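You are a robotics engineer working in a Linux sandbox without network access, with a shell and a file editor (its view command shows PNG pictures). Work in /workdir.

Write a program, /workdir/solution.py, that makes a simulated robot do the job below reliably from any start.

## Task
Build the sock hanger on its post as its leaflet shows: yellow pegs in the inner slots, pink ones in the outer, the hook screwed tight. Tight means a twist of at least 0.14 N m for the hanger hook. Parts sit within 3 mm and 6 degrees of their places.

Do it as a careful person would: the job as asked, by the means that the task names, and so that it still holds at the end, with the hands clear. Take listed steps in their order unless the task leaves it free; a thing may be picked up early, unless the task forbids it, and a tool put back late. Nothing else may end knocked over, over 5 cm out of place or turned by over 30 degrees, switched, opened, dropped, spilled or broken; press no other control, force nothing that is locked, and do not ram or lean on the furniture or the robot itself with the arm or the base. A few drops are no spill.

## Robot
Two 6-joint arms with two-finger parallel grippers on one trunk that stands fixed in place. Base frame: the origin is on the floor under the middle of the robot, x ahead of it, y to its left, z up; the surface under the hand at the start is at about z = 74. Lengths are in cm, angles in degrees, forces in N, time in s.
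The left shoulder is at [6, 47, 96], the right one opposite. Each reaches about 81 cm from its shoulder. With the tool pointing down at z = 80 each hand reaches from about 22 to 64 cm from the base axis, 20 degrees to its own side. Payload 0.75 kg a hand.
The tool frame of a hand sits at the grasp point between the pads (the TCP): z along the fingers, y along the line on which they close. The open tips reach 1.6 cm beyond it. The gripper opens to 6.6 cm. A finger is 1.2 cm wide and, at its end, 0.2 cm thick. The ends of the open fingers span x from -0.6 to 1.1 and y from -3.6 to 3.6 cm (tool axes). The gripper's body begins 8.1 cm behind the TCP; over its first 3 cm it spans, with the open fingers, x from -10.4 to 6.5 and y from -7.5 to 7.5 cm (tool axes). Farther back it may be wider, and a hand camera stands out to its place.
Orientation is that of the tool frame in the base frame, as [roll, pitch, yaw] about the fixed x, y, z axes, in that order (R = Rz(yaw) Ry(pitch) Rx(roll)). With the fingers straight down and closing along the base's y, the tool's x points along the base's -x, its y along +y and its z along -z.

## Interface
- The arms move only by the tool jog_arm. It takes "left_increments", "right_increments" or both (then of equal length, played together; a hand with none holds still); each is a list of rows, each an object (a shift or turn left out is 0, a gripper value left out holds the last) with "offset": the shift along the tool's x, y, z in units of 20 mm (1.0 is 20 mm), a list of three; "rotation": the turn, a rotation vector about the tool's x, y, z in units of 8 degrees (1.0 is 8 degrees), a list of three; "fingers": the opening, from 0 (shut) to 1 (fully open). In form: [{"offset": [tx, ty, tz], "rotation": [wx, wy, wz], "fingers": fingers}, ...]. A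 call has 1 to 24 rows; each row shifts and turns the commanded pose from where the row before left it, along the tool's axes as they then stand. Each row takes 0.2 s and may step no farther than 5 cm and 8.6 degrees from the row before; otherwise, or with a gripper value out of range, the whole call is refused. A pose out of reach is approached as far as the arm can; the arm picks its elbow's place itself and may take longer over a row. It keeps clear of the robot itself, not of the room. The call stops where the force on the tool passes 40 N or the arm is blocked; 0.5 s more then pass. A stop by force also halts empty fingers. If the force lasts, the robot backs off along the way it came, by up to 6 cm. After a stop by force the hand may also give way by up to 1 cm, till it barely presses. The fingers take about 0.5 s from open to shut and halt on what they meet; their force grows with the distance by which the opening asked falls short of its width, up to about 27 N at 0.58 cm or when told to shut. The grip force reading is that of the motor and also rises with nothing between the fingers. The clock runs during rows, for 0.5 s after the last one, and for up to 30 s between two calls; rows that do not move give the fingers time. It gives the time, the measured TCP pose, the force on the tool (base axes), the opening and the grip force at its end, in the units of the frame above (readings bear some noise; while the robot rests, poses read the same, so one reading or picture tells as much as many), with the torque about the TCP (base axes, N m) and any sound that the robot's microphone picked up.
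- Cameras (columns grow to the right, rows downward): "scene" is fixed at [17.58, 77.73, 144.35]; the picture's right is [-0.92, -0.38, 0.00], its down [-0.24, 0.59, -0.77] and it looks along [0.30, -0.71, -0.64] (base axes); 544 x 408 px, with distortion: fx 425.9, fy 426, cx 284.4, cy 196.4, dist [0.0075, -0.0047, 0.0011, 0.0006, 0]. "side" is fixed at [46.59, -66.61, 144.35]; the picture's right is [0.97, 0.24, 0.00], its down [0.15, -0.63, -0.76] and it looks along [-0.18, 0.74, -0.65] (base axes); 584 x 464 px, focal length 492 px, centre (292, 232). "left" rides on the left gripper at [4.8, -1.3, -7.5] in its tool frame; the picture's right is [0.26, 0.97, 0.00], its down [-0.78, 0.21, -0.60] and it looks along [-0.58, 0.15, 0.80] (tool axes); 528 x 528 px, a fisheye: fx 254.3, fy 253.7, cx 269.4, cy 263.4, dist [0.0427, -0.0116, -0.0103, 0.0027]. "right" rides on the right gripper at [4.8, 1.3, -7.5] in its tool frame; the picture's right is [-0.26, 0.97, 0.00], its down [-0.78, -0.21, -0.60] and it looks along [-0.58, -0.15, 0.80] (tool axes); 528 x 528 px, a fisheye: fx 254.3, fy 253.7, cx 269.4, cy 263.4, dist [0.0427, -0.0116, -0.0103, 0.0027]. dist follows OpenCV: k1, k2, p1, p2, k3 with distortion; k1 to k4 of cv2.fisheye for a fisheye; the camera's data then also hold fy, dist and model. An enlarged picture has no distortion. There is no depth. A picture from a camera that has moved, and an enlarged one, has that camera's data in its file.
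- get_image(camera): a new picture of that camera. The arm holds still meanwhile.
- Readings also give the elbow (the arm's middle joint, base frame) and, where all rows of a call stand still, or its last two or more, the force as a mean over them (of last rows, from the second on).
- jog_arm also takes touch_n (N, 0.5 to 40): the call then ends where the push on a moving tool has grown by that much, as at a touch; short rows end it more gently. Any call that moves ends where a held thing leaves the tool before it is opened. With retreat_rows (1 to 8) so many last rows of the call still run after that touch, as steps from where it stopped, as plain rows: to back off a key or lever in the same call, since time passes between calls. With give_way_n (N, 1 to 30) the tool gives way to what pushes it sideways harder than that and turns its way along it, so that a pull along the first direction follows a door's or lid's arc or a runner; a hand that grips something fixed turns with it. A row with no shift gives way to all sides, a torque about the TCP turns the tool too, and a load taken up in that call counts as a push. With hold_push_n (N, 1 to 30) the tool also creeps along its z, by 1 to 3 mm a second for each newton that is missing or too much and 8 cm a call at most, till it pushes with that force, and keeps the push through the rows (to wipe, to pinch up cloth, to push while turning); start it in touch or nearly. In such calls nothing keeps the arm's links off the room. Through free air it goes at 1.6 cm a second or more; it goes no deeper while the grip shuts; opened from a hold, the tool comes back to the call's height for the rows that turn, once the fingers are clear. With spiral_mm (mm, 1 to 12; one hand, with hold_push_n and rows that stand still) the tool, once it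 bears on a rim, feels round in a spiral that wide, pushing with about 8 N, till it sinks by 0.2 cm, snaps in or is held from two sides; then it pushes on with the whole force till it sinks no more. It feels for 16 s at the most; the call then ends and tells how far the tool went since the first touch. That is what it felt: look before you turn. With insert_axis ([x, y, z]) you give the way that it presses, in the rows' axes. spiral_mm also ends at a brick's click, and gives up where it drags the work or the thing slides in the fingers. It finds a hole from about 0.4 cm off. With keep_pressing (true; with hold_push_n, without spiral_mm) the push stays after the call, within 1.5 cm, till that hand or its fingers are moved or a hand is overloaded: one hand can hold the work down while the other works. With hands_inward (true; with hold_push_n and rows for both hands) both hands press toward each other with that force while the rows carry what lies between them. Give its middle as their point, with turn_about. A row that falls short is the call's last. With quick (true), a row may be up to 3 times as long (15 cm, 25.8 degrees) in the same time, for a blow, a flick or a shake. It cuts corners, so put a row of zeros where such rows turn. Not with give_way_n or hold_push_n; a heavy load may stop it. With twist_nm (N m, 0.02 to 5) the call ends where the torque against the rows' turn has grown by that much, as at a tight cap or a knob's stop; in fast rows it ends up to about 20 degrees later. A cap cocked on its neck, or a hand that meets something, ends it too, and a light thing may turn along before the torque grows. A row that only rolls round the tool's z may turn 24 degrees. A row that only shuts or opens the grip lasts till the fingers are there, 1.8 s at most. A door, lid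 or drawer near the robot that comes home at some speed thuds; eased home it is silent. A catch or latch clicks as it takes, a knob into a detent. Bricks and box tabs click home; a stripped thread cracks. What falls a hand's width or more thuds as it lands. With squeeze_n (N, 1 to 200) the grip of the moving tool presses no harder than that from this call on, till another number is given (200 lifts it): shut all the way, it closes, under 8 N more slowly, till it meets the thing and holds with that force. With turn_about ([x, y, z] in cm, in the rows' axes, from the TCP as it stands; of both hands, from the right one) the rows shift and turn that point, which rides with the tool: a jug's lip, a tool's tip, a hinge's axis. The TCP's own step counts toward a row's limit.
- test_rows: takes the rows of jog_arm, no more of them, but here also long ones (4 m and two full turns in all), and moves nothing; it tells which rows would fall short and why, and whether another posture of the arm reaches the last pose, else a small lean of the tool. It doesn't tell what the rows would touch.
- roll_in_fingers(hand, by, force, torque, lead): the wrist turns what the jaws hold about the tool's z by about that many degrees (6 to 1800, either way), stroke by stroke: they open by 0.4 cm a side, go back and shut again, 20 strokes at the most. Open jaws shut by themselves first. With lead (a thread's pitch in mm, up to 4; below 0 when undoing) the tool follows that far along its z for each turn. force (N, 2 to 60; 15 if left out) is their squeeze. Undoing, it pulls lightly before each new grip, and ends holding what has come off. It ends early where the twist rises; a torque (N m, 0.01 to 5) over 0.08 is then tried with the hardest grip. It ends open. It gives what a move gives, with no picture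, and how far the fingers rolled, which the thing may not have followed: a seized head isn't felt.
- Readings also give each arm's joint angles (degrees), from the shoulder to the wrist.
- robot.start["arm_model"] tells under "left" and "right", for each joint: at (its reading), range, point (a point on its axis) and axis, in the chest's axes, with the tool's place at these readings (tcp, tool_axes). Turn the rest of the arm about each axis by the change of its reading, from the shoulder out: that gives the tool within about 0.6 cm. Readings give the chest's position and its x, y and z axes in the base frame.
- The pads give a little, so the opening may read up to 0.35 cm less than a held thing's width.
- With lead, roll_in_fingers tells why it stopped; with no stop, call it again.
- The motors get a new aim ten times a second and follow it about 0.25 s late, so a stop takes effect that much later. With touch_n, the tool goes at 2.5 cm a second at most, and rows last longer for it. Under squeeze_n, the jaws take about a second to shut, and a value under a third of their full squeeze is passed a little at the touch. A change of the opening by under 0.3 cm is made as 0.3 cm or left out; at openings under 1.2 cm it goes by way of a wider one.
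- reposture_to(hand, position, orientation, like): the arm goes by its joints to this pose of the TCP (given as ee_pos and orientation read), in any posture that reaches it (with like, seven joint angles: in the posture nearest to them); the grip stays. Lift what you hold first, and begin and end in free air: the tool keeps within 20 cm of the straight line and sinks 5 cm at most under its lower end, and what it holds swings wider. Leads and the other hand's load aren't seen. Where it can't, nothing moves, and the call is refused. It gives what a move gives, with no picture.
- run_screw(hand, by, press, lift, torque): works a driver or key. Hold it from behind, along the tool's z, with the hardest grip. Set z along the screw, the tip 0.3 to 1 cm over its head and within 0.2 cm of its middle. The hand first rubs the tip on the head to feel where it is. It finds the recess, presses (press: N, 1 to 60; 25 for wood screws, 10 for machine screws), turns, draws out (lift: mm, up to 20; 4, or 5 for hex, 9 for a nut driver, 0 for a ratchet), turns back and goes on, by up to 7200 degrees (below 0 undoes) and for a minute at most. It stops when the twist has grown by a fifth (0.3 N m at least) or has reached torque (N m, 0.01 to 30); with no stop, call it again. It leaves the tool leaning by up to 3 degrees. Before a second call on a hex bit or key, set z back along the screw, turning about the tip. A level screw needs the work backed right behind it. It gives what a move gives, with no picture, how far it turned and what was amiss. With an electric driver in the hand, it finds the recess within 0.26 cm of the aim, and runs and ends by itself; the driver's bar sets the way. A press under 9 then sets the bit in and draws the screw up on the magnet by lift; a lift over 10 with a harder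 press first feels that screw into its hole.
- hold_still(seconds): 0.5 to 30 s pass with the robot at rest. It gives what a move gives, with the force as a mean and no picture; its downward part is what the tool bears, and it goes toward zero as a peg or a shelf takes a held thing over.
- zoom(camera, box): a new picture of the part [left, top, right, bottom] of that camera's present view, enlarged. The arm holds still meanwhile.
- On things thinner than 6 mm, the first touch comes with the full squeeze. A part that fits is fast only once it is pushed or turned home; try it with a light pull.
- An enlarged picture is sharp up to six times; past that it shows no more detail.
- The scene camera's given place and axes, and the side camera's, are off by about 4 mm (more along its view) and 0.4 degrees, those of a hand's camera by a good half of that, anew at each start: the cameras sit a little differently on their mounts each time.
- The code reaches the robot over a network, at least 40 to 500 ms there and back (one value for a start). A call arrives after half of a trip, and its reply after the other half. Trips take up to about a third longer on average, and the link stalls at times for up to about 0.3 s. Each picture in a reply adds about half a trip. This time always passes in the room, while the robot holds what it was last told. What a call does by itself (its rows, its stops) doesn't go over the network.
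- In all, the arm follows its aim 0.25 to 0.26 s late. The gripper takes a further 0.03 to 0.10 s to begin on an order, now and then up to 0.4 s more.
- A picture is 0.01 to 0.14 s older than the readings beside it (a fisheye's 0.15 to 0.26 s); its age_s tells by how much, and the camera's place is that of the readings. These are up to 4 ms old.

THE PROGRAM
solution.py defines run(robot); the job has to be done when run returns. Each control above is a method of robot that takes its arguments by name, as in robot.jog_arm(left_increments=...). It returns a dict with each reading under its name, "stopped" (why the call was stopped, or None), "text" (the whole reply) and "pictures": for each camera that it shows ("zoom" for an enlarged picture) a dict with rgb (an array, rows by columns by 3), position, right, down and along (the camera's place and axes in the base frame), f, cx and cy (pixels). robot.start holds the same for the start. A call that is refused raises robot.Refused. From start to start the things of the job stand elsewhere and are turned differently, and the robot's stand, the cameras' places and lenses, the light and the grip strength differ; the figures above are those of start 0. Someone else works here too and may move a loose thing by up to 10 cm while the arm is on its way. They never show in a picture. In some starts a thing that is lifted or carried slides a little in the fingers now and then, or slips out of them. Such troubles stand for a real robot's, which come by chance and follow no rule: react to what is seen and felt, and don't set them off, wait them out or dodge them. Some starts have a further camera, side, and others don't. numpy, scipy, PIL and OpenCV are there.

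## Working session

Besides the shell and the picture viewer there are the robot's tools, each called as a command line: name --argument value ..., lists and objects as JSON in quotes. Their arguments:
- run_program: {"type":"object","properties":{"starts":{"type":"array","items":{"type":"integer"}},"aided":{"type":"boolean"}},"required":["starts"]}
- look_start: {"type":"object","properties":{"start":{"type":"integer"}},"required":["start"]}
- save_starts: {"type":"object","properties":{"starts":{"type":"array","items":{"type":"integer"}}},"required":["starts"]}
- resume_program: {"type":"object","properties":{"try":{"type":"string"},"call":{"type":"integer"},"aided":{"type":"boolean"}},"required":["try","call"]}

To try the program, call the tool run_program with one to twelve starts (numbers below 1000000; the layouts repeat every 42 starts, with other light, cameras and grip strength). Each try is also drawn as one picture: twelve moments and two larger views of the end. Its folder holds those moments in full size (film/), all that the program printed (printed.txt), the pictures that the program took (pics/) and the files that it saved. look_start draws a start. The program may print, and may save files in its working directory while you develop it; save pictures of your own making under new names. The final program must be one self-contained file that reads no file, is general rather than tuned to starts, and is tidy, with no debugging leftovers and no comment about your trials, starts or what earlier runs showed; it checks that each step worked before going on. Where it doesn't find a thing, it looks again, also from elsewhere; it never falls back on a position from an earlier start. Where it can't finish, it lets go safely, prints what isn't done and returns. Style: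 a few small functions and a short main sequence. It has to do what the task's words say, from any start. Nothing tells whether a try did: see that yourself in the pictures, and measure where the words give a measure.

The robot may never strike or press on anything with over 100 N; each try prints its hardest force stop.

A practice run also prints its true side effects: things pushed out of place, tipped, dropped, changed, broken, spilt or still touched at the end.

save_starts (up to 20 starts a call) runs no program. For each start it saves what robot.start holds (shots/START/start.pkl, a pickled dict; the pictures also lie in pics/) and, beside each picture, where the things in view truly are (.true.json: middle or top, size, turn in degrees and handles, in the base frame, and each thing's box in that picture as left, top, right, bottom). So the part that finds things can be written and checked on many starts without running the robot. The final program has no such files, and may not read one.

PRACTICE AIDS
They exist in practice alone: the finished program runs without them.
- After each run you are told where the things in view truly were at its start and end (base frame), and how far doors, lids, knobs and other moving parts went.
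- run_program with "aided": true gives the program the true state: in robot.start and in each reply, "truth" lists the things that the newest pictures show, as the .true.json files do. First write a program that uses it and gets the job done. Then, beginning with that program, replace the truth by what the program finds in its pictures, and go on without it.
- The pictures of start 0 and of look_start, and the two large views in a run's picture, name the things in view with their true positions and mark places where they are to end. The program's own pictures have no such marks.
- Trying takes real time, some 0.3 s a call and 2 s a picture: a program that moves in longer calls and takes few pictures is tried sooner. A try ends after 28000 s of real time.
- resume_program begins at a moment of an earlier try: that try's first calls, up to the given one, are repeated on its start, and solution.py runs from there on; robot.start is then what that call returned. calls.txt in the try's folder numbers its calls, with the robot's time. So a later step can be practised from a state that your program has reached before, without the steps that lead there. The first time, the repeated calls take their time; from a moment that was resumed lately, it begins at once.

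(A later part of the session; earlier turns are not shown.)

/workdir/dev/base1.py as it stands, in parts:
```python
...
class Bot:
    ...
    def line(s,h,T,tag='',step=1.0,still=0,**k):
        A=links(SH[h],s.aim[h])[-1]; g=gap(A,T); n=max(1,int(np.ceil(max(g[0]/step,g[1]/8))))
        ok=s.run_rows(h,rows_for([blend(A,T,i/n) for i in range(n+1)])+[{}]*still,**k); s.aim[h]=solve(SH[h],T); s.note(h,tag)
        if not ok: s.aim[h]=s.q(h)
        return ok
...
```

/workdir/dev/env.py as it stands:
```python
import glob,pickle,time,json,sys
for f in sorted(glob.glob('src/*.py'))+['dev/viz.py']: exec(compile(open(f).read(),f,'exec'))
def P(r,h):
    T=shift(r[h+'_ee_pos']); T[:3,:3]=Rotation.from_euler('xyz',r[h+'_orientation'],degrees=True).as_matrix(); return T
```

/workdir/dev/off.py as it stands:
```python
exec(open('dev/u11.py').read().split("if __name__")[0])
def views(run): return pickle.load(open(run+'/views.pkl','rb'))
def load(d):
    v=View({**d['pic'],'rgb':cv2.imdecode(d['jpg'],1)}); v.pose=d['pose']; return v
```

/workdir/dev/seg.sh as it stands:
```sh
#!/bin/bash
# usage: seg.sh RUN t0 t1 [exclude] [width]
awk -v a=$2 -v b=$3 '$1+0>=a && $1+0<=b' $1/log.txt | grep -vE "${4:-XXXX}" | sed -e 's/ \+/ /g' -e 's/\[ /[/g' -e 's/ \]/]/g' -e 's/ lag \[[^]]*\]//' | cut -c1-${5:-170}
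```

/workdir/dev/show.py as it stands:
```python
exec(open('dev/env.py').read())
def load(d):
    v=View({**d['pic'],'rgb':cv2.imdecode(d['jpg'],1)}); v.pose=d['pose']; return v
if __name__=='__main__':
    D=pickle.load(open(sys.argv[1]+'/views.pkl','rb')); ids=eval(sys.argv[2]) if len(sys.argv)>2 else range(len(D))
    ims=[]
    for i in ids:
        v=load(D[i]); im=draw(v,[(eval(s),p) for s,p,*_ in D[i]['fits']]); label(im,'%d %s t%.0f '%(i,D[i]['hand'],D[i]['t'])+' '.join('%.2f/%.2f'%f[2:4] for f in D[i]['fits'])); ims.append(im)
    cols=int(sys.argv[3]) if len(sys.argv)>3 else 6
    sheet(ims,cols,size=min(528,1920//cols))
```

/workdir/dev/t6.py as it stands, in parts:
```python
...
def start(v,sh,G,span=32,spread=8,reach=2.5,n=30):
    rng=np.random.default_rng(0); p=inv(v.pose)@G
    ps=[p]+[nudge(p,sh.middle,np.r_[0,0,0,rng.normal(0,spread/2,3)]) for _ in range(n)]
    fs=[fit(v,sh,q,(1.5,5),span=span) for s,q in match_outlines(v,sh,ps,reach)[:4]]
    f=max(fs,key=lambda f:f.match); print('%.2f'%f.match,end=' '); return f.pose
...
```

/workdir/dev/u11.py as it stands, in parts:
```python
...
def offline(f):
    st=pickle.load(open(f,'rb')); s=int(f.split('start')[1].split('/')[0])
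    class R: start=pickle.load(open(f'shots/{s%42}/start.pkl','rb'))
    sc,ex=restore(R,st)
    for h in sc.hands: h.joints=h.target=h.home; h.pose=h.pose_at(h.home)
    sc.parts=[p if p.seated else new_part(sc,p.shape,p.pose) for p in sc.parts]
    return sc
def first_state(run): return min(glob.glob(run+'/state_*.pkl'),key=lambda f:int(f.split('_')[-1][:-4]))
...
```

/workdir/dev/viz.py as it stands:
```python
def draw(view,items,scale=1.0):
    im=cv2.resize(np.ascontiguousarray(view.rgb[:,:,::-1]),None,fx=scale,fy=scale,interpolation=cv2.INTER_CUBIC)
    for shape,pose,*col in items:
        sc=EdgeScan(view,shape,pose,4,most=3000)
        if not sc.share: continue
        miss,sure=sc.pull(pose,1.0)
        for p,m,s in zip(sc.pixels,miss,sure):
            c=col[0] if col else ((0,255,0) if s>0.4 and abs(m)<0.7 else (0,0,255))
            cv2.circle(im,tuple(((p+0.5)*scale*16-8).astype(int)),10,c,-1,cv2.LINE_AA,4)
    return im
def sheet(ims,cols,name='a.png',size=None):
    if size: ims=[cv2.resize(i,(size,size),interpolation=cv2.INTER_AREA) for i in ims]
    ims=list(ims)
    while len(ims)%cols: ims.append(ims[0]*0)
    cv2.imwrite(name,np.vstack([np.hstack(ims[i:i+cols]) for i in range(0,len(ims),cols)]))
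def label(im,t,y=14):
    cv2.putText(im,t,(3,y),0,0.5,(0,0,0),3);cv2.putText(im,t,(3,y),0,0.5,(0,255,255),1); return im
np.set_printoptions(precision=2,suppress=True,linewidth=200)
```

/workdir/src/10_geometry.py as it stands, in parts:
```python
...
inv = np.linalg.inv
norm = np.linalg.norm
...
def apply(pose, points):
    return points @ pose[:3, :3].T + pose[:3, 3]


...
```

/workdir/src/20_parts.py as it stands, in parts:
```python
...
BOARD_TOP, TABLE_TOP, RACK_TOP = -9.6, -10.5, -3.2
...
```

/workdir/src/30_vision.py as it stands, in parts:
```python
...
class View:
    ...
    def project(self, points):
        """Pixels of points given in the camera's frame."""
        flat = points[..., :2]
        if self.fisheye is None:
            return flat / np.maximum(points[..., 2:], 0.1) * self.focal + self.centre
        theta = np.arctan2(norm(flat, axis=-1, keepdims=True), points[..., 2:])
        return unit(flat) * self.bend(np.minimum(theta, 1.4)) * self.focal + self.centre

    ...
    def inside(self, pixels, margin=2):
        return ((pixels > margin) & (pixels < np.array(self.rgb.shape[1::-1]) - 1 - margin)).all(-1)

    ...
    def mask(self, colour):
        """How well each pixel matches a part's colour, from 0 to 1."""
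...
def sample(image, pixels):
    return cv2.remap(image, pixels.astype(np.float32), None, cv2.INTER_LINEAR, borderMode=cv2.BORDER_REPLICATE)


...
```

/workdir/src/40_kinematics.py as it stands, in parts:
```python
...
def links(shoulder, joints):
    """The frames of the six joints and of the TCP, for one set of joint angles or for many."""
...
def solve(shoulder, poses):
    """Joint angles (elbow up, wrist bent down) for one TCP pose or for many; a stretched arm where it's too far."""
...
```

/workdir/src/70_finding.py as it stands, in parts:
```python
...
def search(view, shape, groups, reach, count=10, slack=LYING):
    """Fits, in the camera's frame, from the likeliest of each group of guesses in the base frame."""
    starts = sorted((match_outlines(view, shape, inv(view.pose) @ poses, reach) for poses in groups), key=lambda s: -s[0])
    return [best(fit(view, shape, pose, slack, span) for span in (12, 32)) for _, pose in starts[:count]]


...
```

```bash
cd /workdir && dev/seg.sh runs/034_start8 755 840 "LOOK|locate" 190; echo; dev/seg.sh runs/034_start24 600 690 "LOOK|locate|^ *[0-9.]+ [lr] [0-9]+  q" 190
```

```text
 757.1 l 12 q [-51. 48. 58. 38. 23. -29.] p [54.23 -5.24 91.4] err [-0. -0.23 -0.1] F [-3.2, 5.7, 0.4] [0.11, 0.04, 0.02] w 2.11 
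 760.1 l 6 q [-51. 53. 55. 46. 20. -38.] p [55.73 -5.93 89.39] err [0.06 -0.24 -0.05] F [-2.9, 4.1, 2.2] [0.01, 0.08, 0.07] w 2.11 
 761.3 l 3 q [-51. 53. 55. 47. 19. -38.] p [55.77 -5.9 89.35] err [0.09 -0.2 -0.09] F [0.6, -1.4, -1.0] [-0.06, -0.03, -0.08] w 2.11 
 761.3 FIT past [-0.64 -0.34] h 0.65 rot [13.4 -9. -0.1] F [0.6, -1.4, -1.0] goal [54.76 -3.96 84.55] [0.1 -3.4 0.2]
 763.7 l 3 q [-51. 53. 57. 49. 19. -41.] p [55.51 -5.62 88.59] err [-0.08 0.04 -0.8] F [5.0, -5.9, -2.5] [0.01, 0.02, 0.01] w 2.11 
 764.9 l 3 q [-51. 53. 57. 49. 19. -40.] p [55.48 -5.54 88.68] err [-0.11 0.12 -0.71] F [3.0, -6.5, -3.8] [0.06, 0.09, 0.11] w 2.11 
 764.9 FIT past [-0.03 -0.34] h -0.01 rot [13.2 -8.3 0.1] F [3.0, -6.5, -3.8] goal [54.76 -3.94 84.57] [0.2 -3.4 0.2]
 767.4 l 3 q [-50. 53. 57. 47. 18. -39.] p [55.54 -5.5 88.7] err [-0.11 0.2 -0.72] F [-0.2, -0.4, -2.2] [0.11, 0.03, 0.04] w 2.11 
 768.6 l 3 q [-50. 53. 57. 47. 18. -39.] p [55.72 -5.7 89.37] err [0.06 -0. -0.04] F [0.1, -0.2, -1.8] [-0.07, 0.04, -0.03] w 2.11 
 768.6 FIT past [-0.44 -0.38] h 0.66 rot [12.9 -9.1 -0.3] F [0.1, -0.2, -1.8] goal [54.76 -3.94 84.56] [0.2 -3.4 0.3]
 771.5 l 6 q [-50. 54. 56. 52. 18. -43.] p [56.07 -5.79 88.93] err [0.37 -0.06 1.22] F [-1.4, 0.6, 1.0] [0.08, 0.07, 0.09] w 2.11 
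 773.5 l 7 q [-51. 52. 59. 56. 17. -48.] p [55.16 -5.72 88.64] err [0.37 0.01 0.97] F [5.1, -5.8, -1.1] [-0.05, -0.02, 0.02] w 2.11 
 773.5 FIT past [-0.01 -0.03] h -0.01 rot [13. -10.3 0.4] F [5.1, -5.8, -1.1] goal [54.7 -3.97 84.53] [0.4 -3.2 0.2]
 778.5 l 16 q [-47. 57. 43. 5. 30. -5.] p [56.35 -6.01 88.47] err [0.2 -0.34 1.64] F [-2.4, 2.5, 2.8] [0.12, 0.14, 0.01] w 2.11 
 778.5 FIT past [-0.1 0.28] h -0.03 rot [0.4 -4.5 0.2] F [-2.4, 2.5, 2.8] goal [54.98 -4.16 84.53] [0.1 0.2 -0.1]
 778.5 STEP enter False cpu 4.2
 781.5 l 6 q [-50. 55. 48. 31. 25. -22.] p [56.25 -6.24 89.49] err [0.12 -0.1 0.23] F [5.7, -6.6, -1.3] [0.07, 0.08, 0.04] w 2.11 
 782.8 l 3 q [-50. 55. 49. 33. 25. -23.] p [56.22 -6.07 89.31] err [0.09 0.07 0.05] F [5.9, -7.6, -2.1] [0.03, 0.06, 0.06] w 2.11 
 782.8 FIT past [-0.74 -0.46] h 0.60 rot [13.6 -6.6 -0.2] F [5.9, -7.6, -2.1] goal [54.8 -3.97 84.59] [-0.4 -2.2 0.]
 785.1 l 3 q [-50. 53. 56. 41. 19. -33.] p [55.71 -5.71 89.43] err [-0.06 0.02 0.02] F [4.1, -4.7, -3.3] [0.06, 0.06, 0.09] w 2.11 
 785.1 FIT past [-0.32 -0.33] h 0.73 rot [12.5 -8.5 -0.5] F [4.1, -4.7, -3.3] goal [54.8 -3.97 84.56] [0.1 -3.1 0.3]
 787.9 l 6 q [-50. 54. 56. 49. 18. -41.] p [55.81 -5.8 88.54] err [0.04 -0.03 0.83] F [-0.5, 0.4, 1.1] [0.04, 0.07, 0.08] w 2.11 
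 789.9 l 7 q [-51. 53. 59. 54. 17. -46.] p [55.28 -5.66 88.44] err [0.43 0.11 0.77] F [7.9, -9.0, -3.7] [-0.14, -0.17, 0.0] w 2.09 
 789.9 FIT past [-0.15 -0.09] h -0.22 rot [12.8 -9.7 -0.5] F [7.9, -9.0, -3.7] goal [54.7 -3.89 84.51] [0.5 -3.7 0.8]
 792.5 l 4 q [-51. 52. 61. 60. 17. -52.] p [55.01 -5.47 88.57] err [0.39 0.02 0.97] F [9.3, -10.1, -2.6] [-0.18, -0.18, 0.06] w 2.09 
 792.5 FIT past [0.1 -0.05] h -0.07 rot [13.2 -10.8 0.1] F [9.3, -10.1, -2.6] goal [54.7 -3.89 84.51] [0.5 -3.7 0.8]
 797.4 l 16 q [-47. 57. 45. 6. 30. -6.] p [56.19 -5.78 88.48] err [0.09 -0.26 1.63] F [-6.0, 5.2, 3.5] [0.01, -0.04, -0.01] w 2.09 
 797.4 FIT past [-0.27 0.2] h -0.03 rot [0.9 -5.7 0.9] F [-6.0, 5.2, 3.5] goal [54.73 -3.93 84.52] [0.1 0.4 -0.]
 797.4 STEP enter False cpu 3.9
 800.4 l 6 q [-50. 55. 49. 30. 26. -21.] p [55.86 -5.92 89.39] err [-0. -0.02 0.14] F [6.2, -7.8, -2.7] [0.06, 0.12, 0.07] w 2.09 
 800.4 FIT past [-0.55 -0.35] h 0.75 rot [13.2 -7.7 -0.3] F [6.2, -7.8, -2.7] goal [54.62 -3.83 84.56] [0.1 -1.1 0.2]
 803.3 l 6 q [-50. 54. 53. 38. 22. -28.] p [55.72 -5.86 88.36] err [0.02 -0.15 0.71] F [4.0, -5.9, 0.5] [0.09, 0.07, 0.05] w 2.09 
 805.3 l 7 q [-51. 53. 56. 41. 21. -33.] p [55.18 -5.55 88.3] err [0.41 0.16 0.67] F [8.1, -7.9, -4.2] [-0.17, -0.14, -0.01] w 2.09 
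 805.3 FIT past [-0.21 -0.13] h -0.44 rot [12.9 -6.5 -0.] F [8.1, -7.9, -4.2] goal [54.4 -3.63 84.57] [0.5 -4.3 0.3]
 808.3 l 6 q [-51. 51. 62. 57. 17. -49.] p [54.62 -5.19 88.58] err [0.55 0.22 0.89] F [8.7, -9.8, -3.3] [-0.16, -0.19, 0.06] w 2.09 
 808.3 FIT past [0.23 0.01] h -0.14 rot [12.9 -9.8 0.2] F [8.7, -9.8, -3.3] goal [54.4 -3.63 84.57] [0.5 -4.3 0.3]
 808.3 STEP enter False cpu 2.4
 811.2 l 6 q [-51. 45. 65. 51. 18. -43.] p [53.49 -4.65 91.79] err [-0.15 -0.09 0.27] F [4.0, -5.1, -2.1] [-0.04, -0.05, -0.09] w 2.09 
 811.2 STEP insert TROUBLE the arm doesn't go in
 819.9 l 30 q [-20. -20. 101. -0. 94. 0.] p [31.16 38.02 110.76] err [-0.38 0.31 0.17] F [2.6, -0.1, 0.8] [0.02, -0.03, -0.02] w 2.09 
 819.9 STEP recover None cpu 0.7
 819.9 STEP choose ARM [33.5 37.2 105.] | l tip[3.3 -0. 0.6] z[0.7 0. -0.7] x[-0.7 0. -0.7] w2.2 | cost 0.1 seat [60.1 -9.4 84.1] entry [-1. -1. 0.] cpu 0.1
 828.0 l 30 q [-51. 47. 63. 45. 18. -36.] p [53.96 -5.12 91.44] err [0.05 -0.36 0.04] F [-1.5, 2.2, 1.0] [0.02, 0.08, 0.11] w 2.09 
 831.1 l 6 q [-50. 50. 62. 64. 14. -55.] p [55.03 -5.45 89.63] err [0.03 -0.32 0.2] F [-1.9, 3.0, 1.5] [0.0, -0.01, -0.03] w 2.09 
 832.3 l 3 q [-50. 50. 63. 64. 14. -55.] p [55.11 -5.3 89.53] err [0.11 -0.17 0.1] F [-0.2, 0.6, 0.4] [-0.01, 0.01, -0.09] w 2.09 
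 832.3 FIT past [-0.62 -0.29] h 0.81 rot [12.6 -9.2 0.1] F [-0.2, 0.6, 0.4] goal [54.15 -3.44 84.56] [0.2 -3.3 0.3]
 834.6 l 3 q [-50. 50. 63. 65. 14. -57.] p [55.02 -5.05 88.98] err [0.07 0.06 -0.42] F [2.0, -2.0, -0.6] [-0.05, 0.08, 0.03] w 2.09 
 835.9 l 3 q [-50. 50. 63. 64. 14. -56.] p [54.97 -5.04 88.89] err [0.02 0.07 -0.51] F [1.3, -1.6, -1.8] [-0.05, -0.01, -0.13] w 2.09 
 835.9 FIT past [-0.33 -0.38] h 0.22 rot [13. -8.6 0.1] F [1.3, -1.6, -1.8] goal [54.12 -3.39 84.53] [0.2 -3.3 0.2]
 838.6 l 6 q [-50. 51. 64. 72. 13. -63.] p [55.08 -5.08 88.43] err [0.09 0.03 0.76] F [0.1, 0.0, 3.9] [0.08, -0.04, 0.13] w 2.09 

 619.2 FIT past [-0.15 -0.12] h -0.71 rot [-11.9 -6.1 -0.1] F [4.7, -4.1, -1.1] goal [44.69 7.37 84.4] [-1.7 -3.4 0.1]
 637.2 FIT past [0.09 0.05] h -0.24 rot [-14.6 -12.8 -0.7] F [7.8, -7.7, -2.2] goal [44.68 7.19 84.34] [-0.3 -0.9 0.2]
 664.4 FIT past [-0.23 0.35] h -0.07 rot [0.2 -6.8 0.4] F [-4.1, 4.2, 7.5] goal [44.93 6.9 84.37] [-0.4 3.8 -0.1]
 664.4 STEP enter False cpu 52.0
 668.7 STEP insert TROUBLE the arm doesn't go in
 675.0 STEP recover None cpu 0.6
 675.0 STEP choose ARM [35.1 36.5 106.] | l tip[2.8 -0. 0.6] z[0.5 0. -0.9] x[-0.9 0. -0.5] w2.2 | cost 0.1 seat [50.7 1.2 83.9] entry [1. 1. 0.] cpu 1.0
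 686.2 FIT past [-0.33 -0.3] h 0.81 rot [-13.1 8.8 0.] F [0.5, -1.5, 0.7] goal [44.72 7.15 84.25] [-0.3 0.1 0.]
```

```bash
cd /workdir && cat > dev/w3.py <<'EOF'
import re,glob,numpy as np
# sequences of FIT per enter for pegs
for f in sorted(glob.glob('runs/034*/log.txt')):
    cur=None; seq=[]; out=[]
    for l in open(f):
        m=re.search(r'STEP choose (\S+)',l)
        if m: cur=m[1]
        m=re.search(r'FIT past \[([^\]]*)\] h (\S+)',l)
        if m and 'PEG' in cur: seq.append('%s/%s'%(m[1].strip(),m[2]))
        if 'STEP inspect' in l and seq: out.append(' '.join(seq)); seq=[]
    if f.split('/')[1][9:] in('2','8','26'): print(f); print('\n'.join(out))
EOF
python dev/w3.py
```

```text
runs/034_start2/log.txt
-0.41/0.75 -0.17/-0.97 -0.11/-0.71 0.08/-1.64 0.09/-2.39
-0.37/0.59 -0.24/-0.85 -0.18/-0.62 -0.15/-0.59 -0.1/-1.14 -0.29/-2.32
-0.63/1.00 -0.19/0.58 -0.12/-0.79 0.04/-1.63 -0./-2.56
-0.37/0.79 -0.33/-0.07 -0.33/-0.19 -0.06/-0.70 -0.12/-1.72 -0.2/-2.86
-0.23/0.58 0.06/-0.43 0.13/-2.04 0.06/-3.02
-0.57/1.07 -0.17/-0.56 -0.09/-1.25 0.07/-1.07 -0.04/-2.28
-0.32/0.61 -0.05/-1.02 0./-1.60 -0.05/-2.41
-0.57/0.33 -0.14/0.26 0.16/-0.54 -0.08/-1.23 0.11/-1.87
runs/034_start26/log.txt
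-0.04/0.48 -0.04/0.21 -0.37/0.77 0.14/-0.17 -0.06/-1.03 0.03/-1.90
-0.35/1.32 0.11/-0.93 0.01/-0.94 0.06/-2.26
-0.26/0.45 -0.1/-0.72 0.13/-1.67 0./-2.67
-0.39/0.68 -0.22/-0.88 -0.24/-0.85 -0.28/-0.80 -0.32/-1.85 -0.19/-2.55
-0.29/0.71 -0.01/-0.80 0.13/-1.44 0.21/-2.52
-0.46/0.70 -0./-0.62 0.09/-1.24 0.03/-1.78 -0.12/-2.04
-0.3/0.60 -0.05/-0.77 0.07/-1.52 -0.02/-2.38
-0.4/0.79 -0.04/-0.91 0.16/-1.68 0.08/-2.50
runs/034_start8/log.txt
-0.26/0.55 -0.17/-1.12 -0.12/-1.13 -0.06/-1.11 -0.06/-2.75
-0.39/0.71 -0.24/-0.74 -0.25/-0.60 -0.21/-0.57 -0.14/-1.53 -0.26/-1.94
-0.59/0.90 -0.65/0.89 -0.14/0.34 -0.19/-0.73 -0.12/-0.53 -0.06/-0.88 0./-1.97
-0.5/0.63 0.09/-0.93 0.33/-1.92 -0.25/-2.48
-0.49/0.84 0.04/-0.44 0.03/-2.02 -0.06/-2.56
-0.16/0.54 0.15/-0.87 0.18/-1.01 0.11/-2.09
-0.42/0.85 -0.14/-0.99 -0.15/-0.86 -0.09/-0.75 0.1/-0.74 -0.01/-2.42
-0.43/0.80 0.07/-0.97 0.22/-2.14 -0.06/-2.38
```

```bash
cd /workdir && dev/seg.sh runs/034_start24 560 715 "^ *[0-9.]+ [lr] [0-9]+  q" 170
```

```text
 565.5 LOOK 80 left call 190
 565.5 locate ARM n 27 m 0.51 s 0.81 mid [50.48 2.36 87.3] moved [0.02 -0.01 0.03] [-0.2 0.1 0.] REJECTED
 565.5 LOOK 81 left call 191
 565.5 locate HUB n 15 m 0.80 s 0.94 mid [44.73 7.2 84.44] moved [-0. -0.11 -0.07] [-0.7 -0.3 -0.2] 
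 565.5 FIT past [0.11 0.03] h -0.23 rot [-14.4 -13.2 -0.2] F [9.4, -7.6, -1.6] goal [44.73 7.19 84.34] [-0.3 -0.7 -0.2]
 593.1 LOOK 82 left call 193
 593.1 locate ARM n 15 m 0.61 s 0.83 mid [51.09 1.38 86.07] moved [-0. -0.03 0.1] [-0.4 -0.2 0.2] 
 593.1 LOOK 83 left call 194
 593.1 locate HUB n 15 m 0.81 s 0.97 mid [44.95 6.91 84.46] moved [0.22 -0.29 0.02] [2.3 2.9 -0.1] 
 593.1 FIT past [-0.18 0.39] h -0.10 rot [0.1 -6.6 0.1] F [-2.0, 2.2, 8.0] goal [44.94 6.91 84.36] [-0.4 3.7 -0.1]
 593.1 STEP enter False cpu 65.6
 598.8 LOOK 84 left call 197
 598.8 locate ARM n 27 m 0.59 s 0.90 mid [50.87 1.24 87.] moved [0.06 -0.05 0.01] [0.2 -0.3 0.] 
 598.8 LOOK 85 left call 198
 598.8 locate HUB n 15 m 0.79 s 0.95 mid [44.74 7.14 84.41] moved [-0.2 0.23 -0.05] [-0.2 0.2 -0.] 
 598.8 FIT past [-0.46 -0.41] h 0.52 rot [-13.2 -5. 0.5] F [1.0, -1.8, -2.6] goal [44.74 7.14 84.31] [-0.3 0. -0.]
 619.2 LOOK 86 left call 201
 619.2 locate ARM n 27 m 0.49 s 0.80 mid [50.63 2. 86.49] moved [0.01 -0.01 0.03] [-0. 0.1 -0.] REJECTED
 619.2 LOOK 87 left call 202
 619.2 locate HUB n 15 m 0.80 s 0.93 mid [44.69 7.38 84.5] moved [-0.06 0.23 0.09] [-3.7 -1.2 0.1] 
 619.2 FIT past [-0.15 -0.12] h -0.71 rot [-11.9 -6.1 -0.1] F [4.7, -4.1, -1.1] goal [44.69 7.37 84.4] [-1.7 -3.4 0.1]
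 637.2 LOOK 88 left call 204
 637.2 locate ARM n 27 m 0.46 s 0.79 mid [50.45 2.38 87.34] moved [0.01 0.03 0.09] [-0.2 0.1 0.] REJECTED
 637.2 LOOK 89 left call 205
 637.2 locate HUB n 15 m 0.80 s 0.93 mid [44.67 7.19 84.44] moved [-0.01 -0.19 -0.06] [-0.8 -0.4 0.2] 
 637.2 FIT past [0.09 0.05] h -0.24 rot [-14.6 -12.8 -0.7] F [7.8, -7.7, -2.2] goal [44.68 7.19 84.34] [-0.3 -0.9 0.2]
 664.4 LOOK 90 left call 207
 664.4 locate ARM n 15 m 0.62 s 0.83 mid [51.13 1.35 86.07] moved [-0. -0.01 0.06] [-0.3 0. 0.1] 
 664.4 LOOK 91 left call 208
 664.4 locate HUB n 15 m 0.80 s 0.97 mid [44.93 6.9 84.47] moved [0.26 -0.29 0.03] [2.4 3. -0.1] 
 664.4 FIT past [-0.23 0.35] h -0.07 rot [0.2 -6.8 0.4] F [-4.1, 4.2, 7.5] goal [44.93 6.9 84.37] [-0.4 3.8 -0.1]
 664.4 STEP enter False cpu 52.0
 668.7 STEP insert TROUBLE the arm doesn't go in
 675.0 LOOK 92 left call 212
 675.0 locate ARM n 15 m 0.81 s 0.88 mid [35.14 36.53 105.99] moved [0.02 -0.01 -0.] [0.1 -0.1 -0.1] 
 675.0 STEP recover None cpu 0.6
 675.0 STEP choose ARM [35.1 36.5 106.] | l tip[2.8 -0. 0.6] z[0.5 0. -0.9] x[-0.9 0. -0.5] w2.2 | cost 0.1 seat [50.7 1.2 83.9] entry [1. 1. 0.] cpu 1.0
 682.0 LOOK 93 left call 214
 682.0 locate ARM n 15 m 0.70 s 0.92 mid [50.89 1.6 88.68] moved [0.06 -0.05 -0.01] [0.2 -0.3 0.] 
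 682.0 LOOK 94 left call 215
 682.0 locate HUB n 15 m 0.77 s 0.98 mid [44.74 7.12 84.37] moved [-0.19 0.22 -0.09] [-0.1 0.1 -0.] 
 686.2 LOOK 95 left call 217
 686.2 locate ARM n 15 m 0.71 s 0.91 mid [50.42 1.48 85.82] moved [0.01 -0.03 0.02] [-0. -0. -0.] 
 686.2 LOOK 96 left call 218
 686.2 locate HUB n 15 m 0.77 s 0.92 mid [44.72 7.15 84.35] moved [-0.02 0.02 -0.02] [-0.2 0.2 0.] 
 686.2 FIT past [-0.33 -0.3] h 0.81 rot [-13.1 8.8 0.] F [0.5, -1.5, 0.7] goal [44.72 7.15 84.25] [-0.3 0.1 0.]
 692.4 LOOK 97 left call 221
 692.4 locate ARM n 15 m 0.73 s 0.83 mid [50.94 1.22 84.26] moved [-0.01 -0.01 0.05] [-0.2 0.3 0.] 
 692.4 LOOK 98 left call 222
 692.4 locate HUB n 15 m 0.79 s 0.89 mid [44.94 6.97 84.42] moved [0.22 -0.18 0.07] [2.2 3. 0.1] 
 692.4 FIT past [-0.02 -0.13] h -0.62 rot [-13.5 5.6 -0.6] F [-6.3, 4.1, 1.1] goal [44.94 6.97 84.32] [-0.6 3.7 0.1]
 696.2 LOOK 99 left call 224
 696.2 locate ARM n 15 m 0.76 s 0.82 mid [51. 1.22 83.86] moved [0.03 0. -0.01] [-0. 0.1 0.] 
 696.2 LOOK 100 left call 225
 696.2 locate HUB n 15 m 0.61 s 0.88 mid [45.01 6.94 84.38] moved [0.07 -0.02 -0.04] [1.2 2.4 0.1] 
 696.2 FIT past [-0.07 -0.15] h -0.66 rot [-13. 10.3 -0.] F [-9.8, 6.9, 4.0] goal [45.01 6.94 84.28] [-0.8 2.6 0.1]
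 699.9 LOOK 101 left call 227
 699.9 locate ARM n 15 m 0.75 s 0.82 mid [51. 1.17 83.95] moved [0.03 0. 0.] [0.1 0.1 -0.] 
 699.9 LOOK 102 left call 228
 699.9 locate HUB n 15 m 0.79 s 0.88 mid [45.04 6.94 84.43] moved [0.03 -0. 0.06] [2.9 3.6 0.] 
 699.9 FIT past [-0.01 -0.16] h -0.63 rot [-13.7 7.5 -0.8] F [-1.5, 0.7, 4.1] goal [45.03 6.94 84.33] [-0.5 4.6 0.]
 706.4 LOOK 103 left call 230
 706.4 locate ARM n 15 m 0.70 s 0.73 mid [50.8 1.21 83.21] moved [0.02 -0.03 0.03] [0. 0.2 0.1] 
 706.4 LOOK 104 left call 231
 706.4 locate HUB n 15 m 0.78 s 0.91 mid [44.98 6.94 84.46] moved [-0.05 -0. 0.03] [2.5 3. -0.1] 
 706.4 FIT past [0. 0.01] h -2.00 rot [-0.4 1.6 0.1] F [1.4, -2.2, 0.3] goal [44.98 6.94 84.36] [-0.3 3.9 -0.1]
 706.4 STEP enter True cpu 4.4
 710.3 LOOK 105 left call 233
 710.3 locate ARM n 15 m 0.70 s 0.70 mid [50.79 1.22 83.33] moved [-0. -0.03 0.04] [-0.2 0.2 0.1] 
 710.3 LOOK 106 left call 234
 710.3 locate HUB n 15 m 0.78 s 0.91 mid [44.95 6.95 84.44] moved [-0.04 0.02 -0.02] [2.4 2.6 -0.1] 
 710.3 FIT past [0.05 0.01] h -2.05 rot [-0.7 -0. 0.1] F [0.7, -1.2, 2.3] goal [44.94 6.96 84.34] [-0.1 3.5 -0.1]
 710.3 STEP push None cpu 0.9
```

```bash
cd /workdir && cat > dev/w4.py <<'EOF'
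exec(open('dev/env.py').read())
for s in (0,3,7):
    st=pickle.load(open(f'shots/{s}/start.pkl','rb'))
    for n in('left','right'):
        sh=np.add(st['chest position'],st['arm_model'][n]['point'][1]); print(n,solve(sh,P(st,n)),st[n+'_joint angles'])
print(st['arm_model']['left']); print(st['arm_model']['right'])
import re
for f in sorted(glob.glob('runs/034*/log.txt')):
    cur=None; seq=[]
    for l in open(f):
        m=re.search(r'STEP choose (\S+)',l)
        if m: cur=m[1]
        m=re.search(r'FIT past \[([^\]]*)\] h (\S+)',l)
        if m and 'HOOK' in cur: seq.append('%s/%s'%(m[1].strip(),m[2]))
    print(' '.join(seq))
EOF
python dev/w4.py; ls runs/010_start0
```

```text
left [-61.33  21.59  61.03  -0.01  98.18 -61.13] [61.3, 21.8, 0.0, 60.7, 0.1, 98.3, 61.1]
right [ 50.36   8.22  71.19   0.06 101.3   50.17] [50.4, 8.3, 0.0, 71.1, 0.1, 101.3, 50.2]
left [-54.    26.16  57.97   0.07  96.81 -53.69] [54.0, 26.3, 0.0, 57.8, 0.0, 96.9, 53.6]
right [40.48  6.36 86.8   0.07 87.7  40.28] [40.5, 6.4, 0.0, 86.8, 0.1, 87.7, 40.2]
left [-60.45  17.02  59.     0.09 104.74 -60.33] [60.5, 17.1, 0.0, 59.0, 0.0, 104.7, 60.3]
right [-51.21   1.89  93.74  -0.04  86.07 -50.99] [-51.2, 1.9, 0.0, 93.7, 0.0, 86.1, -51.1]
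{'at': [60.46, 17.08, 0.0, 58.98, -0.01, 104.74, 60.27], 'range': [[-175.0, 175.0], [-104.0, 70.0], [0.0, 0.0], [2.0, 178.0], [-175.0, 175.0], [-105.0, 126.0], [-175.0, 175.0]], 'point': [[6.0, 47.0, -4.81], [6.0, 47.0, 0.0], [6.0, 47.0, 0.0], [13.15, 34.38, 26.93], [22.72, 17.49, 31.74], [27.51, 9.05, 34.15], [27.44, 9.18, 23.68]], 'axis': [[0.0, 0.0, -1.0], [0.87, 0.4931, 0.0], [0.0, 0.0, 0.0], [0.87, 0.4931, 0.0], [-0.4786, 0.8444, -0.2408], [0.87, 0.4931, 0.0002], [0.0068, -0.0124, 0.9999]], 'slides': [False, False, False, False, False, False, False], 'tcp': [27.38, 9.3, 14.18], 'tool_axes': [[-1.0, 0.0024, 0.006], [0.0024, 0.9999, 0.0124], [-0.006, 0.0124, -0.9999]]}
{'at': [-51.25, 1.94, 0.0, 93.7, -0.04, 86.08, -51.12], 'range': [[-175.0, 175.0], [-104.0, 70.0], [0.0, 0.0], [2.0, 178.0], [-175.0, 175.0], [-105.0, 126.0], [-175.0, 175.0]], 'point': [[6.0, -47.0, -4.8], [6.0, -47.0, 0.0], [6.0, -47.0, 0.0], [10.36, -52.43, 29.78], [22.82, -67.96, 27.81], [29.05, -75.72, 26.83], [28.85, -75.48, 16.36]], 'axis': [[0.0, 0.0, 1.0], [0.7799, 0.6259, 0.0], [0.0, 0.0, 0.0], [0.7799, 0.6259, 0.0], [0.6229, -0.7761, -0.0984], [0.7798, 0.626, -0.0007], [-0.0194, 0.0231, -0.9995]], 'slides': [False, False, False, False, False, False, False], 'tcp': [28.67, -75.26, 6.86], 'tool_axes': [[-0.9998, 0.0027, 0.0186], [0.0031, 0.9997, 0.023], [-0.0186, 0.0231, -0.9996]]}

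-0.02/-0.00 -0.2/-0.15 0.09/-0.70 0.04/-1.07 0.06/-1.03
-0.45/0.43 0.12/-0.62 0.07/-0.91 0.05/-0.93
-0.35/0.34 0.08/-0.75 0./-1.07 0.01/-1.06

-0.39/0.54 0.03/-0.61 0.03/-0.92 0.02/-0.85
-0.38/0.38 0.09/-0.63 0.11/-0.94 0.09/-0.93
-0.3/0.35 0.13/-0.44 0.08/-0.94 0.07/-0.93
-0.27/0.46 0.08/-0.69 -0.01/-1.11 0.01/-1.08
-0.48/0.04 0.15/-0.75 0.01/-0.98 0.03/-1.00
calls.txt
film
film.png
log.pkl
log.txt
pics
pics.pkl
printed.txt
solution.py
```

```bash
cd /workdir && dev/seg.sh runs/034_start5 1287 1311 "LOOK|STEP" 190; dev/seg.sh runs/034_start40 395 470 "LOOK|^ *[0-9.]+ [lr] [0-9]+  q" 230 | tail -14; python dev/show.py runs/034_start5 "[205,206,207,208]" 4
```

```text
1287.0 l 7 q [-27. 36. 84. -7. 60. -86.] p [48.25 22.58 82.06] err [0.33 -0.25 -0.03] F [5.7, -3.5, -1.6] [-0.02, 0.09, 0.01] w 3.83 
1287.0 locate PEGS['yellow'] n 15 m 0.78 s 0.97 mid [46.18 19.49 75.45] moved [0.01 0.11 0.1] [-2.3 4.2 0.6] 
1289.8 l 6 q [-26. 41. 81. -12. 60. -83.] p [48.41 22.51 78.6] err [0.44 -0.28 0.16] F [-3.2, 1.5, 0.6] [0.04, -0.09, 0.0] w 3.83 
1291.2 l 3 q [-26. 41. 81. -11. 60. -84.] p [48.38 22.67 78.5] err [0.41 -0.12 0.05] F [1.4, -1.0, 0.2] [-0.05, 0.05, 0.0] w 3.83 
1292.5 l 3 q [-26. 42. 82. -11. 60. -85.] p [48.14 22.82 78.33] err [0.18 0.03 -0.12] F [2.6, -1.1, 0.1] [-0.11, -0.06, 0.02] w 3.83 
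1294.0 l 3 q [-26. 41. 82. -11. 60. -85.] p [47.98 22.84 78.31] err [0.02 0.05 -0.14] F [1.2, -0.4, 0.7] [-0.06, -0.1, 0.07] w 3.83 
1294.0 locate PEGS['yellow'] n 15 m 0.80 s 1.00 mid [46.19 19.49 75.42] moved [0.02 0. -0.03] [0.1 -3.4 -0.1] 
1296.3 l 4 q [-27. 40. 87. -9. 54. -85.] p [47.22 22.7 77.05] err [-0.5 0.1 0.01] F [5.8, -2.0, -1.5] [0.02, 0.1, -0.04] w 3.83 
1297.7 l 3 q [-27. 40. 87. -9. 54. -85.] p [47.25 22.69 77.08] err [-0.47 0.09 0.04] F [0.0, 0.8, -1.2] [0.08, 0.1, 0.0] w 3.83 
1299.1 l 3 q [-27. 40. 86. -10. 53. -85.] p [47.8 22.55 77.35] err [0.08 -0.04 0.31] F [-2.0, 1.6, 0.2] [0.04, 0.04, -0.06] w 3.83 
1300.4 l 3 q [-27. 40. 86. -10. 53. -85.] p [48. 22.44 77.54] err [0.28 -0.16 0.5] F [-4.5, 2.1, 1.0] [-0.01, -0.14, 0.03] w 3.83 
1301.6 l 1 q [-27. 40. 86. -10. 53. -85.] p [48.08 22.42 77.53] err [0.36 -0.18 0.49] F [0.7, 0.1, 0.8] [0.04, 0.09, -0.06] w 2.09 
1303.8 l 7 q [-27. 37. 85. -9. 59. -86.] p [47.8 22.55 80.65] err [0.08 -0.04 -0.39] F [-0.2, 1.2, -3.1] [-0.05, -0.07, 0.04] w 2.09 
1303.8 locate PEGS['yellow'] n 15 m 0.80 s 0.89 mid [46.29 19.24 78.55] moved [0.03 -0.22 -0.49] [0.9 0.8 1.3] 
1307.5 l 3 q [-23. 36. 78. -9. 67. -83.] p [50.81 25.11 85.2] err [0.16 0.2 -0.42] F [0.8, -0.1, -3.0] [-0.07, -0.1, 0.01] w 2.09 
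1310.1 l 28 q [-37. 31. 76. -3. 68. -29.] p [46.52 15.45 90.25] err [0. 0. 0.] F [0.7, 0.0, -2.8] [-0.06, -0.04, 0.03] w 0.0 stopped in row 9 (left hand): the held thing left the tool; the c
1310.1 TEXT ["left joints allow a turn about the tool's z of: [200.0, -140.0]", 'stopped in row 9 (left hand): the held thing left the tool; the commanded pose is now the measured one']
 415.7 locate HUB n 15 m 0.82 s 0.93 mid [50.81 -3.79 84.65] moved [0.01 0.06 -0.01] [-2.4 2.2 -0.2] 
 415.7 STEP inspect 0.024735301869083237 cpu 0.8
 415.7 STEP insert None cpu 9.0
 415.7 STEP truth [('hanger arm', [56.1, 1.9, 83.3], 6)]
 415.7 CHECKPOINT 176 arm
 415.7 STEP choose ARM [61. -4. 75.6] | r tip[13.2 0. 0.4] z[-0.4 0.3 -0.9] x[0.7 -0.6 -0.5] w4.6 > l tip[3.3 0. 0.6] z[0.7 0. -0.7] x[-0.7 0. -0.7] w2.2 | cost 0.2 seat [56.6 -9.6 84.1] entry [-1. -1. 0.] cpu 2.0
 424.9 locate ARM n 15 m 0.81 s 0.67 mid [60.8 -4.12 75.53] moved [-0.16 -0.09 -0.06] [0.6 -0.8 0.2] 
 428.3 locate ARM n 15 m 0.80 s 0.63 mid [60.78 -4.14 75.54] moved [-0.02 -0.02 0.01] [-0.1 -0.1 0.] 
 434.6 locate ARM n 27 m 0.42 s 0.50 mid [62.84 -6.66 80.9] moved [2.28 -2.6 2.19] [-7.5 0.2 -37.3] REJECTED
 434.6 STEP pick_up None cpu 3.5
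 434.6 STEP choose ARM [60.6 -4.1 78.7] | r tip[13.2 0. 0.4] z[-0.4 0.3 -0.9] x[0.7 -0.6 -0.5] w4.6 > l tip[3.3 0. 0.6] z[0.7 0. -0.7] x[-0.7 0. -0.7] w2.2 | cost 0.0 seat [56.6 -9.6 84.1] entry [-1. -1. 0.] cpu 0.3
 443.1 locate ARM n 27 m 0.46 s 0.75 mid [43.99 -13.96 93.85] moved [4.19 -0.17 1.] [0.2 2.3 -42.9] REJECTED
 449.7 locate ARM n 27 m 0.42 s 0.70 mid [40.81 -13.34 94.31] moved [1.01 0.45 1.47] [12.5 12.3 -3.7] REJECTED
 449.7 STEP hand_over TROUBLE the arm isn't where it was
```

View /workdir/a.png

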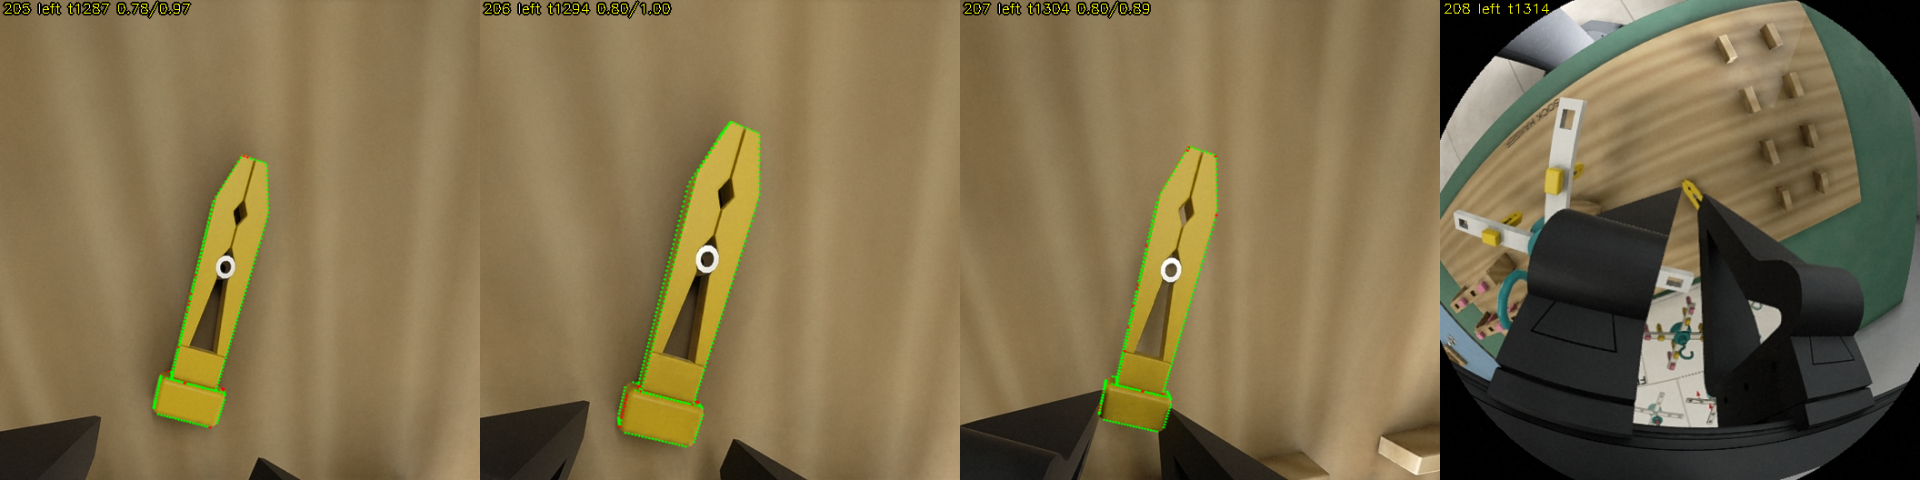

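```bash
cd /workdir && cat > dev/w5.py <<'EOF'
import re,glob,numpy as np,sys
pat=re.compile(r'\s*([\d.]+) ([lr]) (\d+) .*?q \[([^\]]*)\] p \[([^\]]*)\] err \[([^\]]*)\] lag \[([^\]]*)\] F \[([^\]]*)\].* w ([\d.]+)')
A=lambda s:np.array(s.replace(',',' ').split(),float)
seqs=[]; fin=[]
for f in sorted(glob.glob(sys.argv[1]+'/log.txt')):
    rows=[(float(m[1]),m[2],int(m[3]),A(m[4]),A(m[6]),A(m[7]),float(m[9])) for l in open(f) if (m:=pat.match(l))]
    for i,r in enumerate(rows):
        if r[2]==1 and i and rows[i-1][1]==r[1] and rows[i-1][6]-r[6]>0.5 and rows[i-1][2]>1:
            k=i-1
            while rows[k][2]==3 and i-k<4: k-=1
            e=[np.linalg.norm(x[4]) for x in rows[k:i]]; seqs.append(e); fin.append(e[-1])
fin=np.array(fin); print(len(fin),np.percentile(fin,[50,75,90,95,99,100]).round(2))
for n in range(1,5):
    s=np.array([e for e in seqs if len(e)==n]); 
    if len(s): print(n,len(s),s.mean(0).round(2))
print([np.round(e,2).tolist() for e in seqs if e[-1]>0.35])
EOF
python dev/w5.py 'runs/034*'
```

```text
263 [0.17 0.3  0.51 0.7  1.24 1.44]
1 175 [0.3]
2 53 [0.35 0.13]
3 12 [0.52 0.32 0.13]
4 23 [0.4  0.32 0.29 0.25]
[[0.35, 0.21, 0.22, 0.47], [0.51], [0.2, 0.35, 0.38, 0.41], [0.38], [0.37, 0.27, 0.21, 0.36], [0.56], [1.18], [0.39], [0.49], [0.68], [1.23], [0.48], [0.53], [0.36], [0.65], [0.58], [1.16], [0.72], [0.81], [1.43], [1.24], [0.37], [0.48], [0.46], [0.48], [0.7], [0.44], [0.44], [0.57], [0.36], [0.36], [0.98], [0.46], [0.5], [1.13], [1.44], [0.56], [0.67], [0.51], [0.37], [1.24], [0.71], [0.38], [0.35], [0.4], [0.51, 0.48, 0.32, 0.59], [0.47], [0.6], [0.46], [0.46], [0.77], [0.53], [0.61, 0.51, 0.55, 0.68]]
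```

```bash
cd /workdir && cat >> dev/w5.py <<'EOF'
exec(open('dev/env.py').read())
n=0
for f in sorted(glob.glob(sys.argv[1]+'/log.txt')):
    rows=[(float(m[1]),m[2],int(m[3]),A(m[4]),A(m[6]),A(m[7]),float(m[9])) for l in open(f) if (m:=pat.match(l))]
    for i,r in enumerate(rows):
        if r[2]==1 and i>4 and rows[i-1][1]==r[1] and rows[i-1][6]-r[6]>0.5 and all(x[2]==3 for x in rows[i-3:i]) and norm(rows[i-1][4])>0.33:
            print(f.split('/')[1],r[0],r[3])
            sh=np.array([6,47 if r[1]=='l' else -47,96.]); q=r[3]
            J=np.column_stack([(links(sh,q+0.01*e)[-1]-links(sh,q)[-1])[:3,3]/0.01 for e in np.eye(6)])
            print('   cm/deg',norm(J,axis=0))
            for x in rows[i-4:i]: print('   err',x[4],'lag',x[5],'q3err',np.linalg.solve(J[:,:3],x[4]))
EOF
python dev/w5.py 'runs/034*' | tail -n +7
```

```text
034_start0 253.4 [-39.  50.  64.  -3.  71. 154.]
   cm/deg [0.92 0.97 0.72 0.33 0.35 0.  ]
   err [ 0.12 -0.06  0.32] lag [-0.14  0.27  0.75  0.47 -0.44 -0.4 ] q3err [ 0.03 -0.32 -0.06]
   err [-0.06  0.07 -0.19] lag [-0.11 -0.1   0.91  0.35 -0.72 -0.31] q3err [0.02 0.17 0.07]
   err [-0.08  0.03 -0.2 ] lag [-0.03 -0.37  1.1   0.24 -0.96 -0.2 ] q3err [-0.03  0.2   0.03]
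   err [-0.14 -0.   -0.45] lag [ 0.05 -0.67  0.82  0.28 -0.52 -0.06] q3err [-0.1   0.54 -0.1 ]
034_start10 414.0 [-18.  44.  81. -34.  44.  77.]
   cm/deg [0.97 1.01 0.8  0.24 0.35 0.  ]
   err [ 0.05 -0.19  0.01] lag [-0.28  0.11 -0.08  0.86 -0.75 -0.08] q3err [-0.17  0.14 -0.28]
   err [ 0.21 -0.27 -0.06] lag [-0.03 -0.18  0.34  0.71 -0.29 -0.22] q3err [-0.2   0.46 -0.74]
   err [-0.07 -0.16 -0.34] lag [ 0.17 -0.48  0.25  0.72  0.03 -0.48] q3err [-0.18  0.5  -0.26]
   err [-0.22  0.11 -0.33] lag [-0.01 -0.69  0.13  0.87 -0.41 -0.63] q3err [0.04 0.17 0.32]
034_start10 505.8 [ -3.  68.  42. -47.  44.  73.]
   cm/deg [1.21 1.24 0.79 0.24 0.35 0.  ]
   err [0.15 0.26 0.21] lag [-0.07  0.06 -0.73  1.53  0.17 -0.81] q3err [ 0.22 -0.08 -0.17]
   err [0.17 0.19 0.1 ] lag [-0.16 -0.27  0.18  0.84 -0.24 -0.12] q3err [ 0.17  0.16 -0.43]
   err [0.2  0.04 0.05] lag [-0.14 -0.68  1.1   0.43 -0.44  0.21] q3err [ 0.04  0.37 -0.74]
   err [-0.06 -0.06 -0.35] lag [-0.13 -1.04  1.11  0.77 -0.44 -0.09] q3err [-0.05  0.4  -0.19]
034_start5 1301.6 [-27.  40.  86. -10.  53. -85.]
   cm/deg [0.85 0.91 0.78 0.28 0.35 0.  ]
   err [-0.5   0.1   0.01] lag [-0.21 -1.28  0.86  0.55 -0.21 -0.74] q3err [-0.16 -0.52  0.99]
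   err [-0.47  0.09  0.04] lag [-0.01 -0.93  0.28  0.3  -0.44 -0.54] q3err [-0.16 -0.53  0.95]
   err [ 0.08 -0.04  0.31] lag [-0.12 -0.56  0.24  0.55 -0.21 -0.82] q3err [ 0.   -0.39  0.06]
   err [ 0.28 -0.16  0.5 ] lag [-0.18 -0.19  0.51  0.79 -0.23 -1.1 ] q3err [-0.02 -0.45 -0.27]
034_start8 1348.3 [-39.  41.  67. -59.  59. -84.]
   cm/deg [1.07 1.04 0.72 0.3  0.35 0.  ]
   err [0.09 0.1  0.6 ] lag [ 0.05 -2.26  1.78 -0.54 -0.61  0.98] q3err [ 0.13 -0.66  0.14]
   err [0.1  0.15 0.48] lag [-0.05 -1.56  1.09 -0.32 -0.1   0.82] q3err [ 0.17 -0.6   0.23]
   err [0.04 0.11 0.54] lag [-0.11 -0.89  0.63 -0.18  0.16  0.72] q3err [ 0.11 -0.66  0.25]
   err [-0.04  0.09  0.67] lag [-0.16 -0.19  0.29  0.    0.12  0.58] q3err [ 0.04 -0.86  0.36]
```

```bash
cd /workdir && cat > /tmp/s.py <<'EOF'
import numpy as np
R=np.random.default_rng(0); N=20000
for name,kw,kb,gate in (('old',0,.8,0),('a',1/.35,.7,0),('a2',1/.5,.7,0),('a3',1/.35,.5,0),('a4',1/.25,.5,0),('b',1/.2,.8,1),('c',1/.3,.8,1),('d',1/.35,.8,.5)):
    f=R.uniform(.45,1.1,N); sag=R.normal(0,.25,N); way=np.ones(N); bias=np.zeros(N); q=np.full(N,-3.); out=[]
    for k in range(5):
        act=(abs(q)>0.18)
        if k:
            e=-q; bias=np.where(act,bias+kb*e*np.where(way*e>0,1,1-gate),bias); way=np.where(act,np.clip(way+e*kw,-1,1),way)
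        aim=.75*way+bias+R.normal(0,.12,N)+sag
        q=np.where(act,np.clip(q,aim-f,aim+f),q); out.append('%.2f/%.3f'%(np.sqrt((q**2).mean()),(abs(q)>.35).mean()))
    print(name,*out)
EOF
python /tmp/s.py
```

```text
old 0.34/0.303 0.25/0.142 0.23/0.133 0.19/0.084 0.16/0.036
a 0.33/0.301 0.19/0.072 0.18/0.056 0.15/0.036 0.14/0.027
a2 0.34/0.299 0.21/0.109 0.18/0.053 0.16/0.046 0.15/0.035
a3 0.34/0.300 0.21/0.097 0.17/0.042 0.14/0.027 0.13/0.019
a4 0.33/0.300 0.19/0.065 0.16/0.036 0.14/0.018 0.12/0.011
b 0.34/0.307 0.18/0.043 0.15/0.030 0.13/0.010 0.12/0.009
c 0.34/0.301 0.20/0.087 0.16/0.038 0.14/0.022 0.13/0.018
d 0.34/0.302 0.19/0.079 0.18/0.052 0.15/0.037 0.14/0.031
```

```bash
cd /workdir && cat > dev/w6.py <<'EOF'
exec(open('dev/off.py').read())
ims=[]
for s in (0,2,8,26):
    r=f'runs/034_start{s}'; sc=offline(first_state(r)); D=views(r); n=0
    for d in D:
        if d['pic'].get('model')=='fisheye' and d['opening']<1.5 and d['hand']=='left' and n<4:
            v=load(d); n+=1
            x,y=np.meshgrid(np.arange(-30,30,.15),np.arange(-15,55,.15))
            pts=apply(inv(v.pose)@sc.board,np.dstack([x,y,np.full_like(x,BOARD_TOP+1.2)])); px=v.project(pts)
            im=sample(v.rgb,px)[...,::-1]*v.inside(px)[...,None]; m=sample(v.mask('white'),px)*v.inside(px)
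            im=np.ascontiguousarray(im.astype(np.uint8)); im[m>.5]=im[m>.5]//2+np.uint8([0,0,127])
            for X0 in(-24,-19,19,22): cv2.line(im,(int((X0+30)/.15),0),(int((X0+30)/.15),999),(255,255,0))
            label(im,'s%d t%.0f'%(s,d['t'])); ims.append(im)
sheet(ims,4)
EOF
python dev/w6.py
```

```text
(no output)
```

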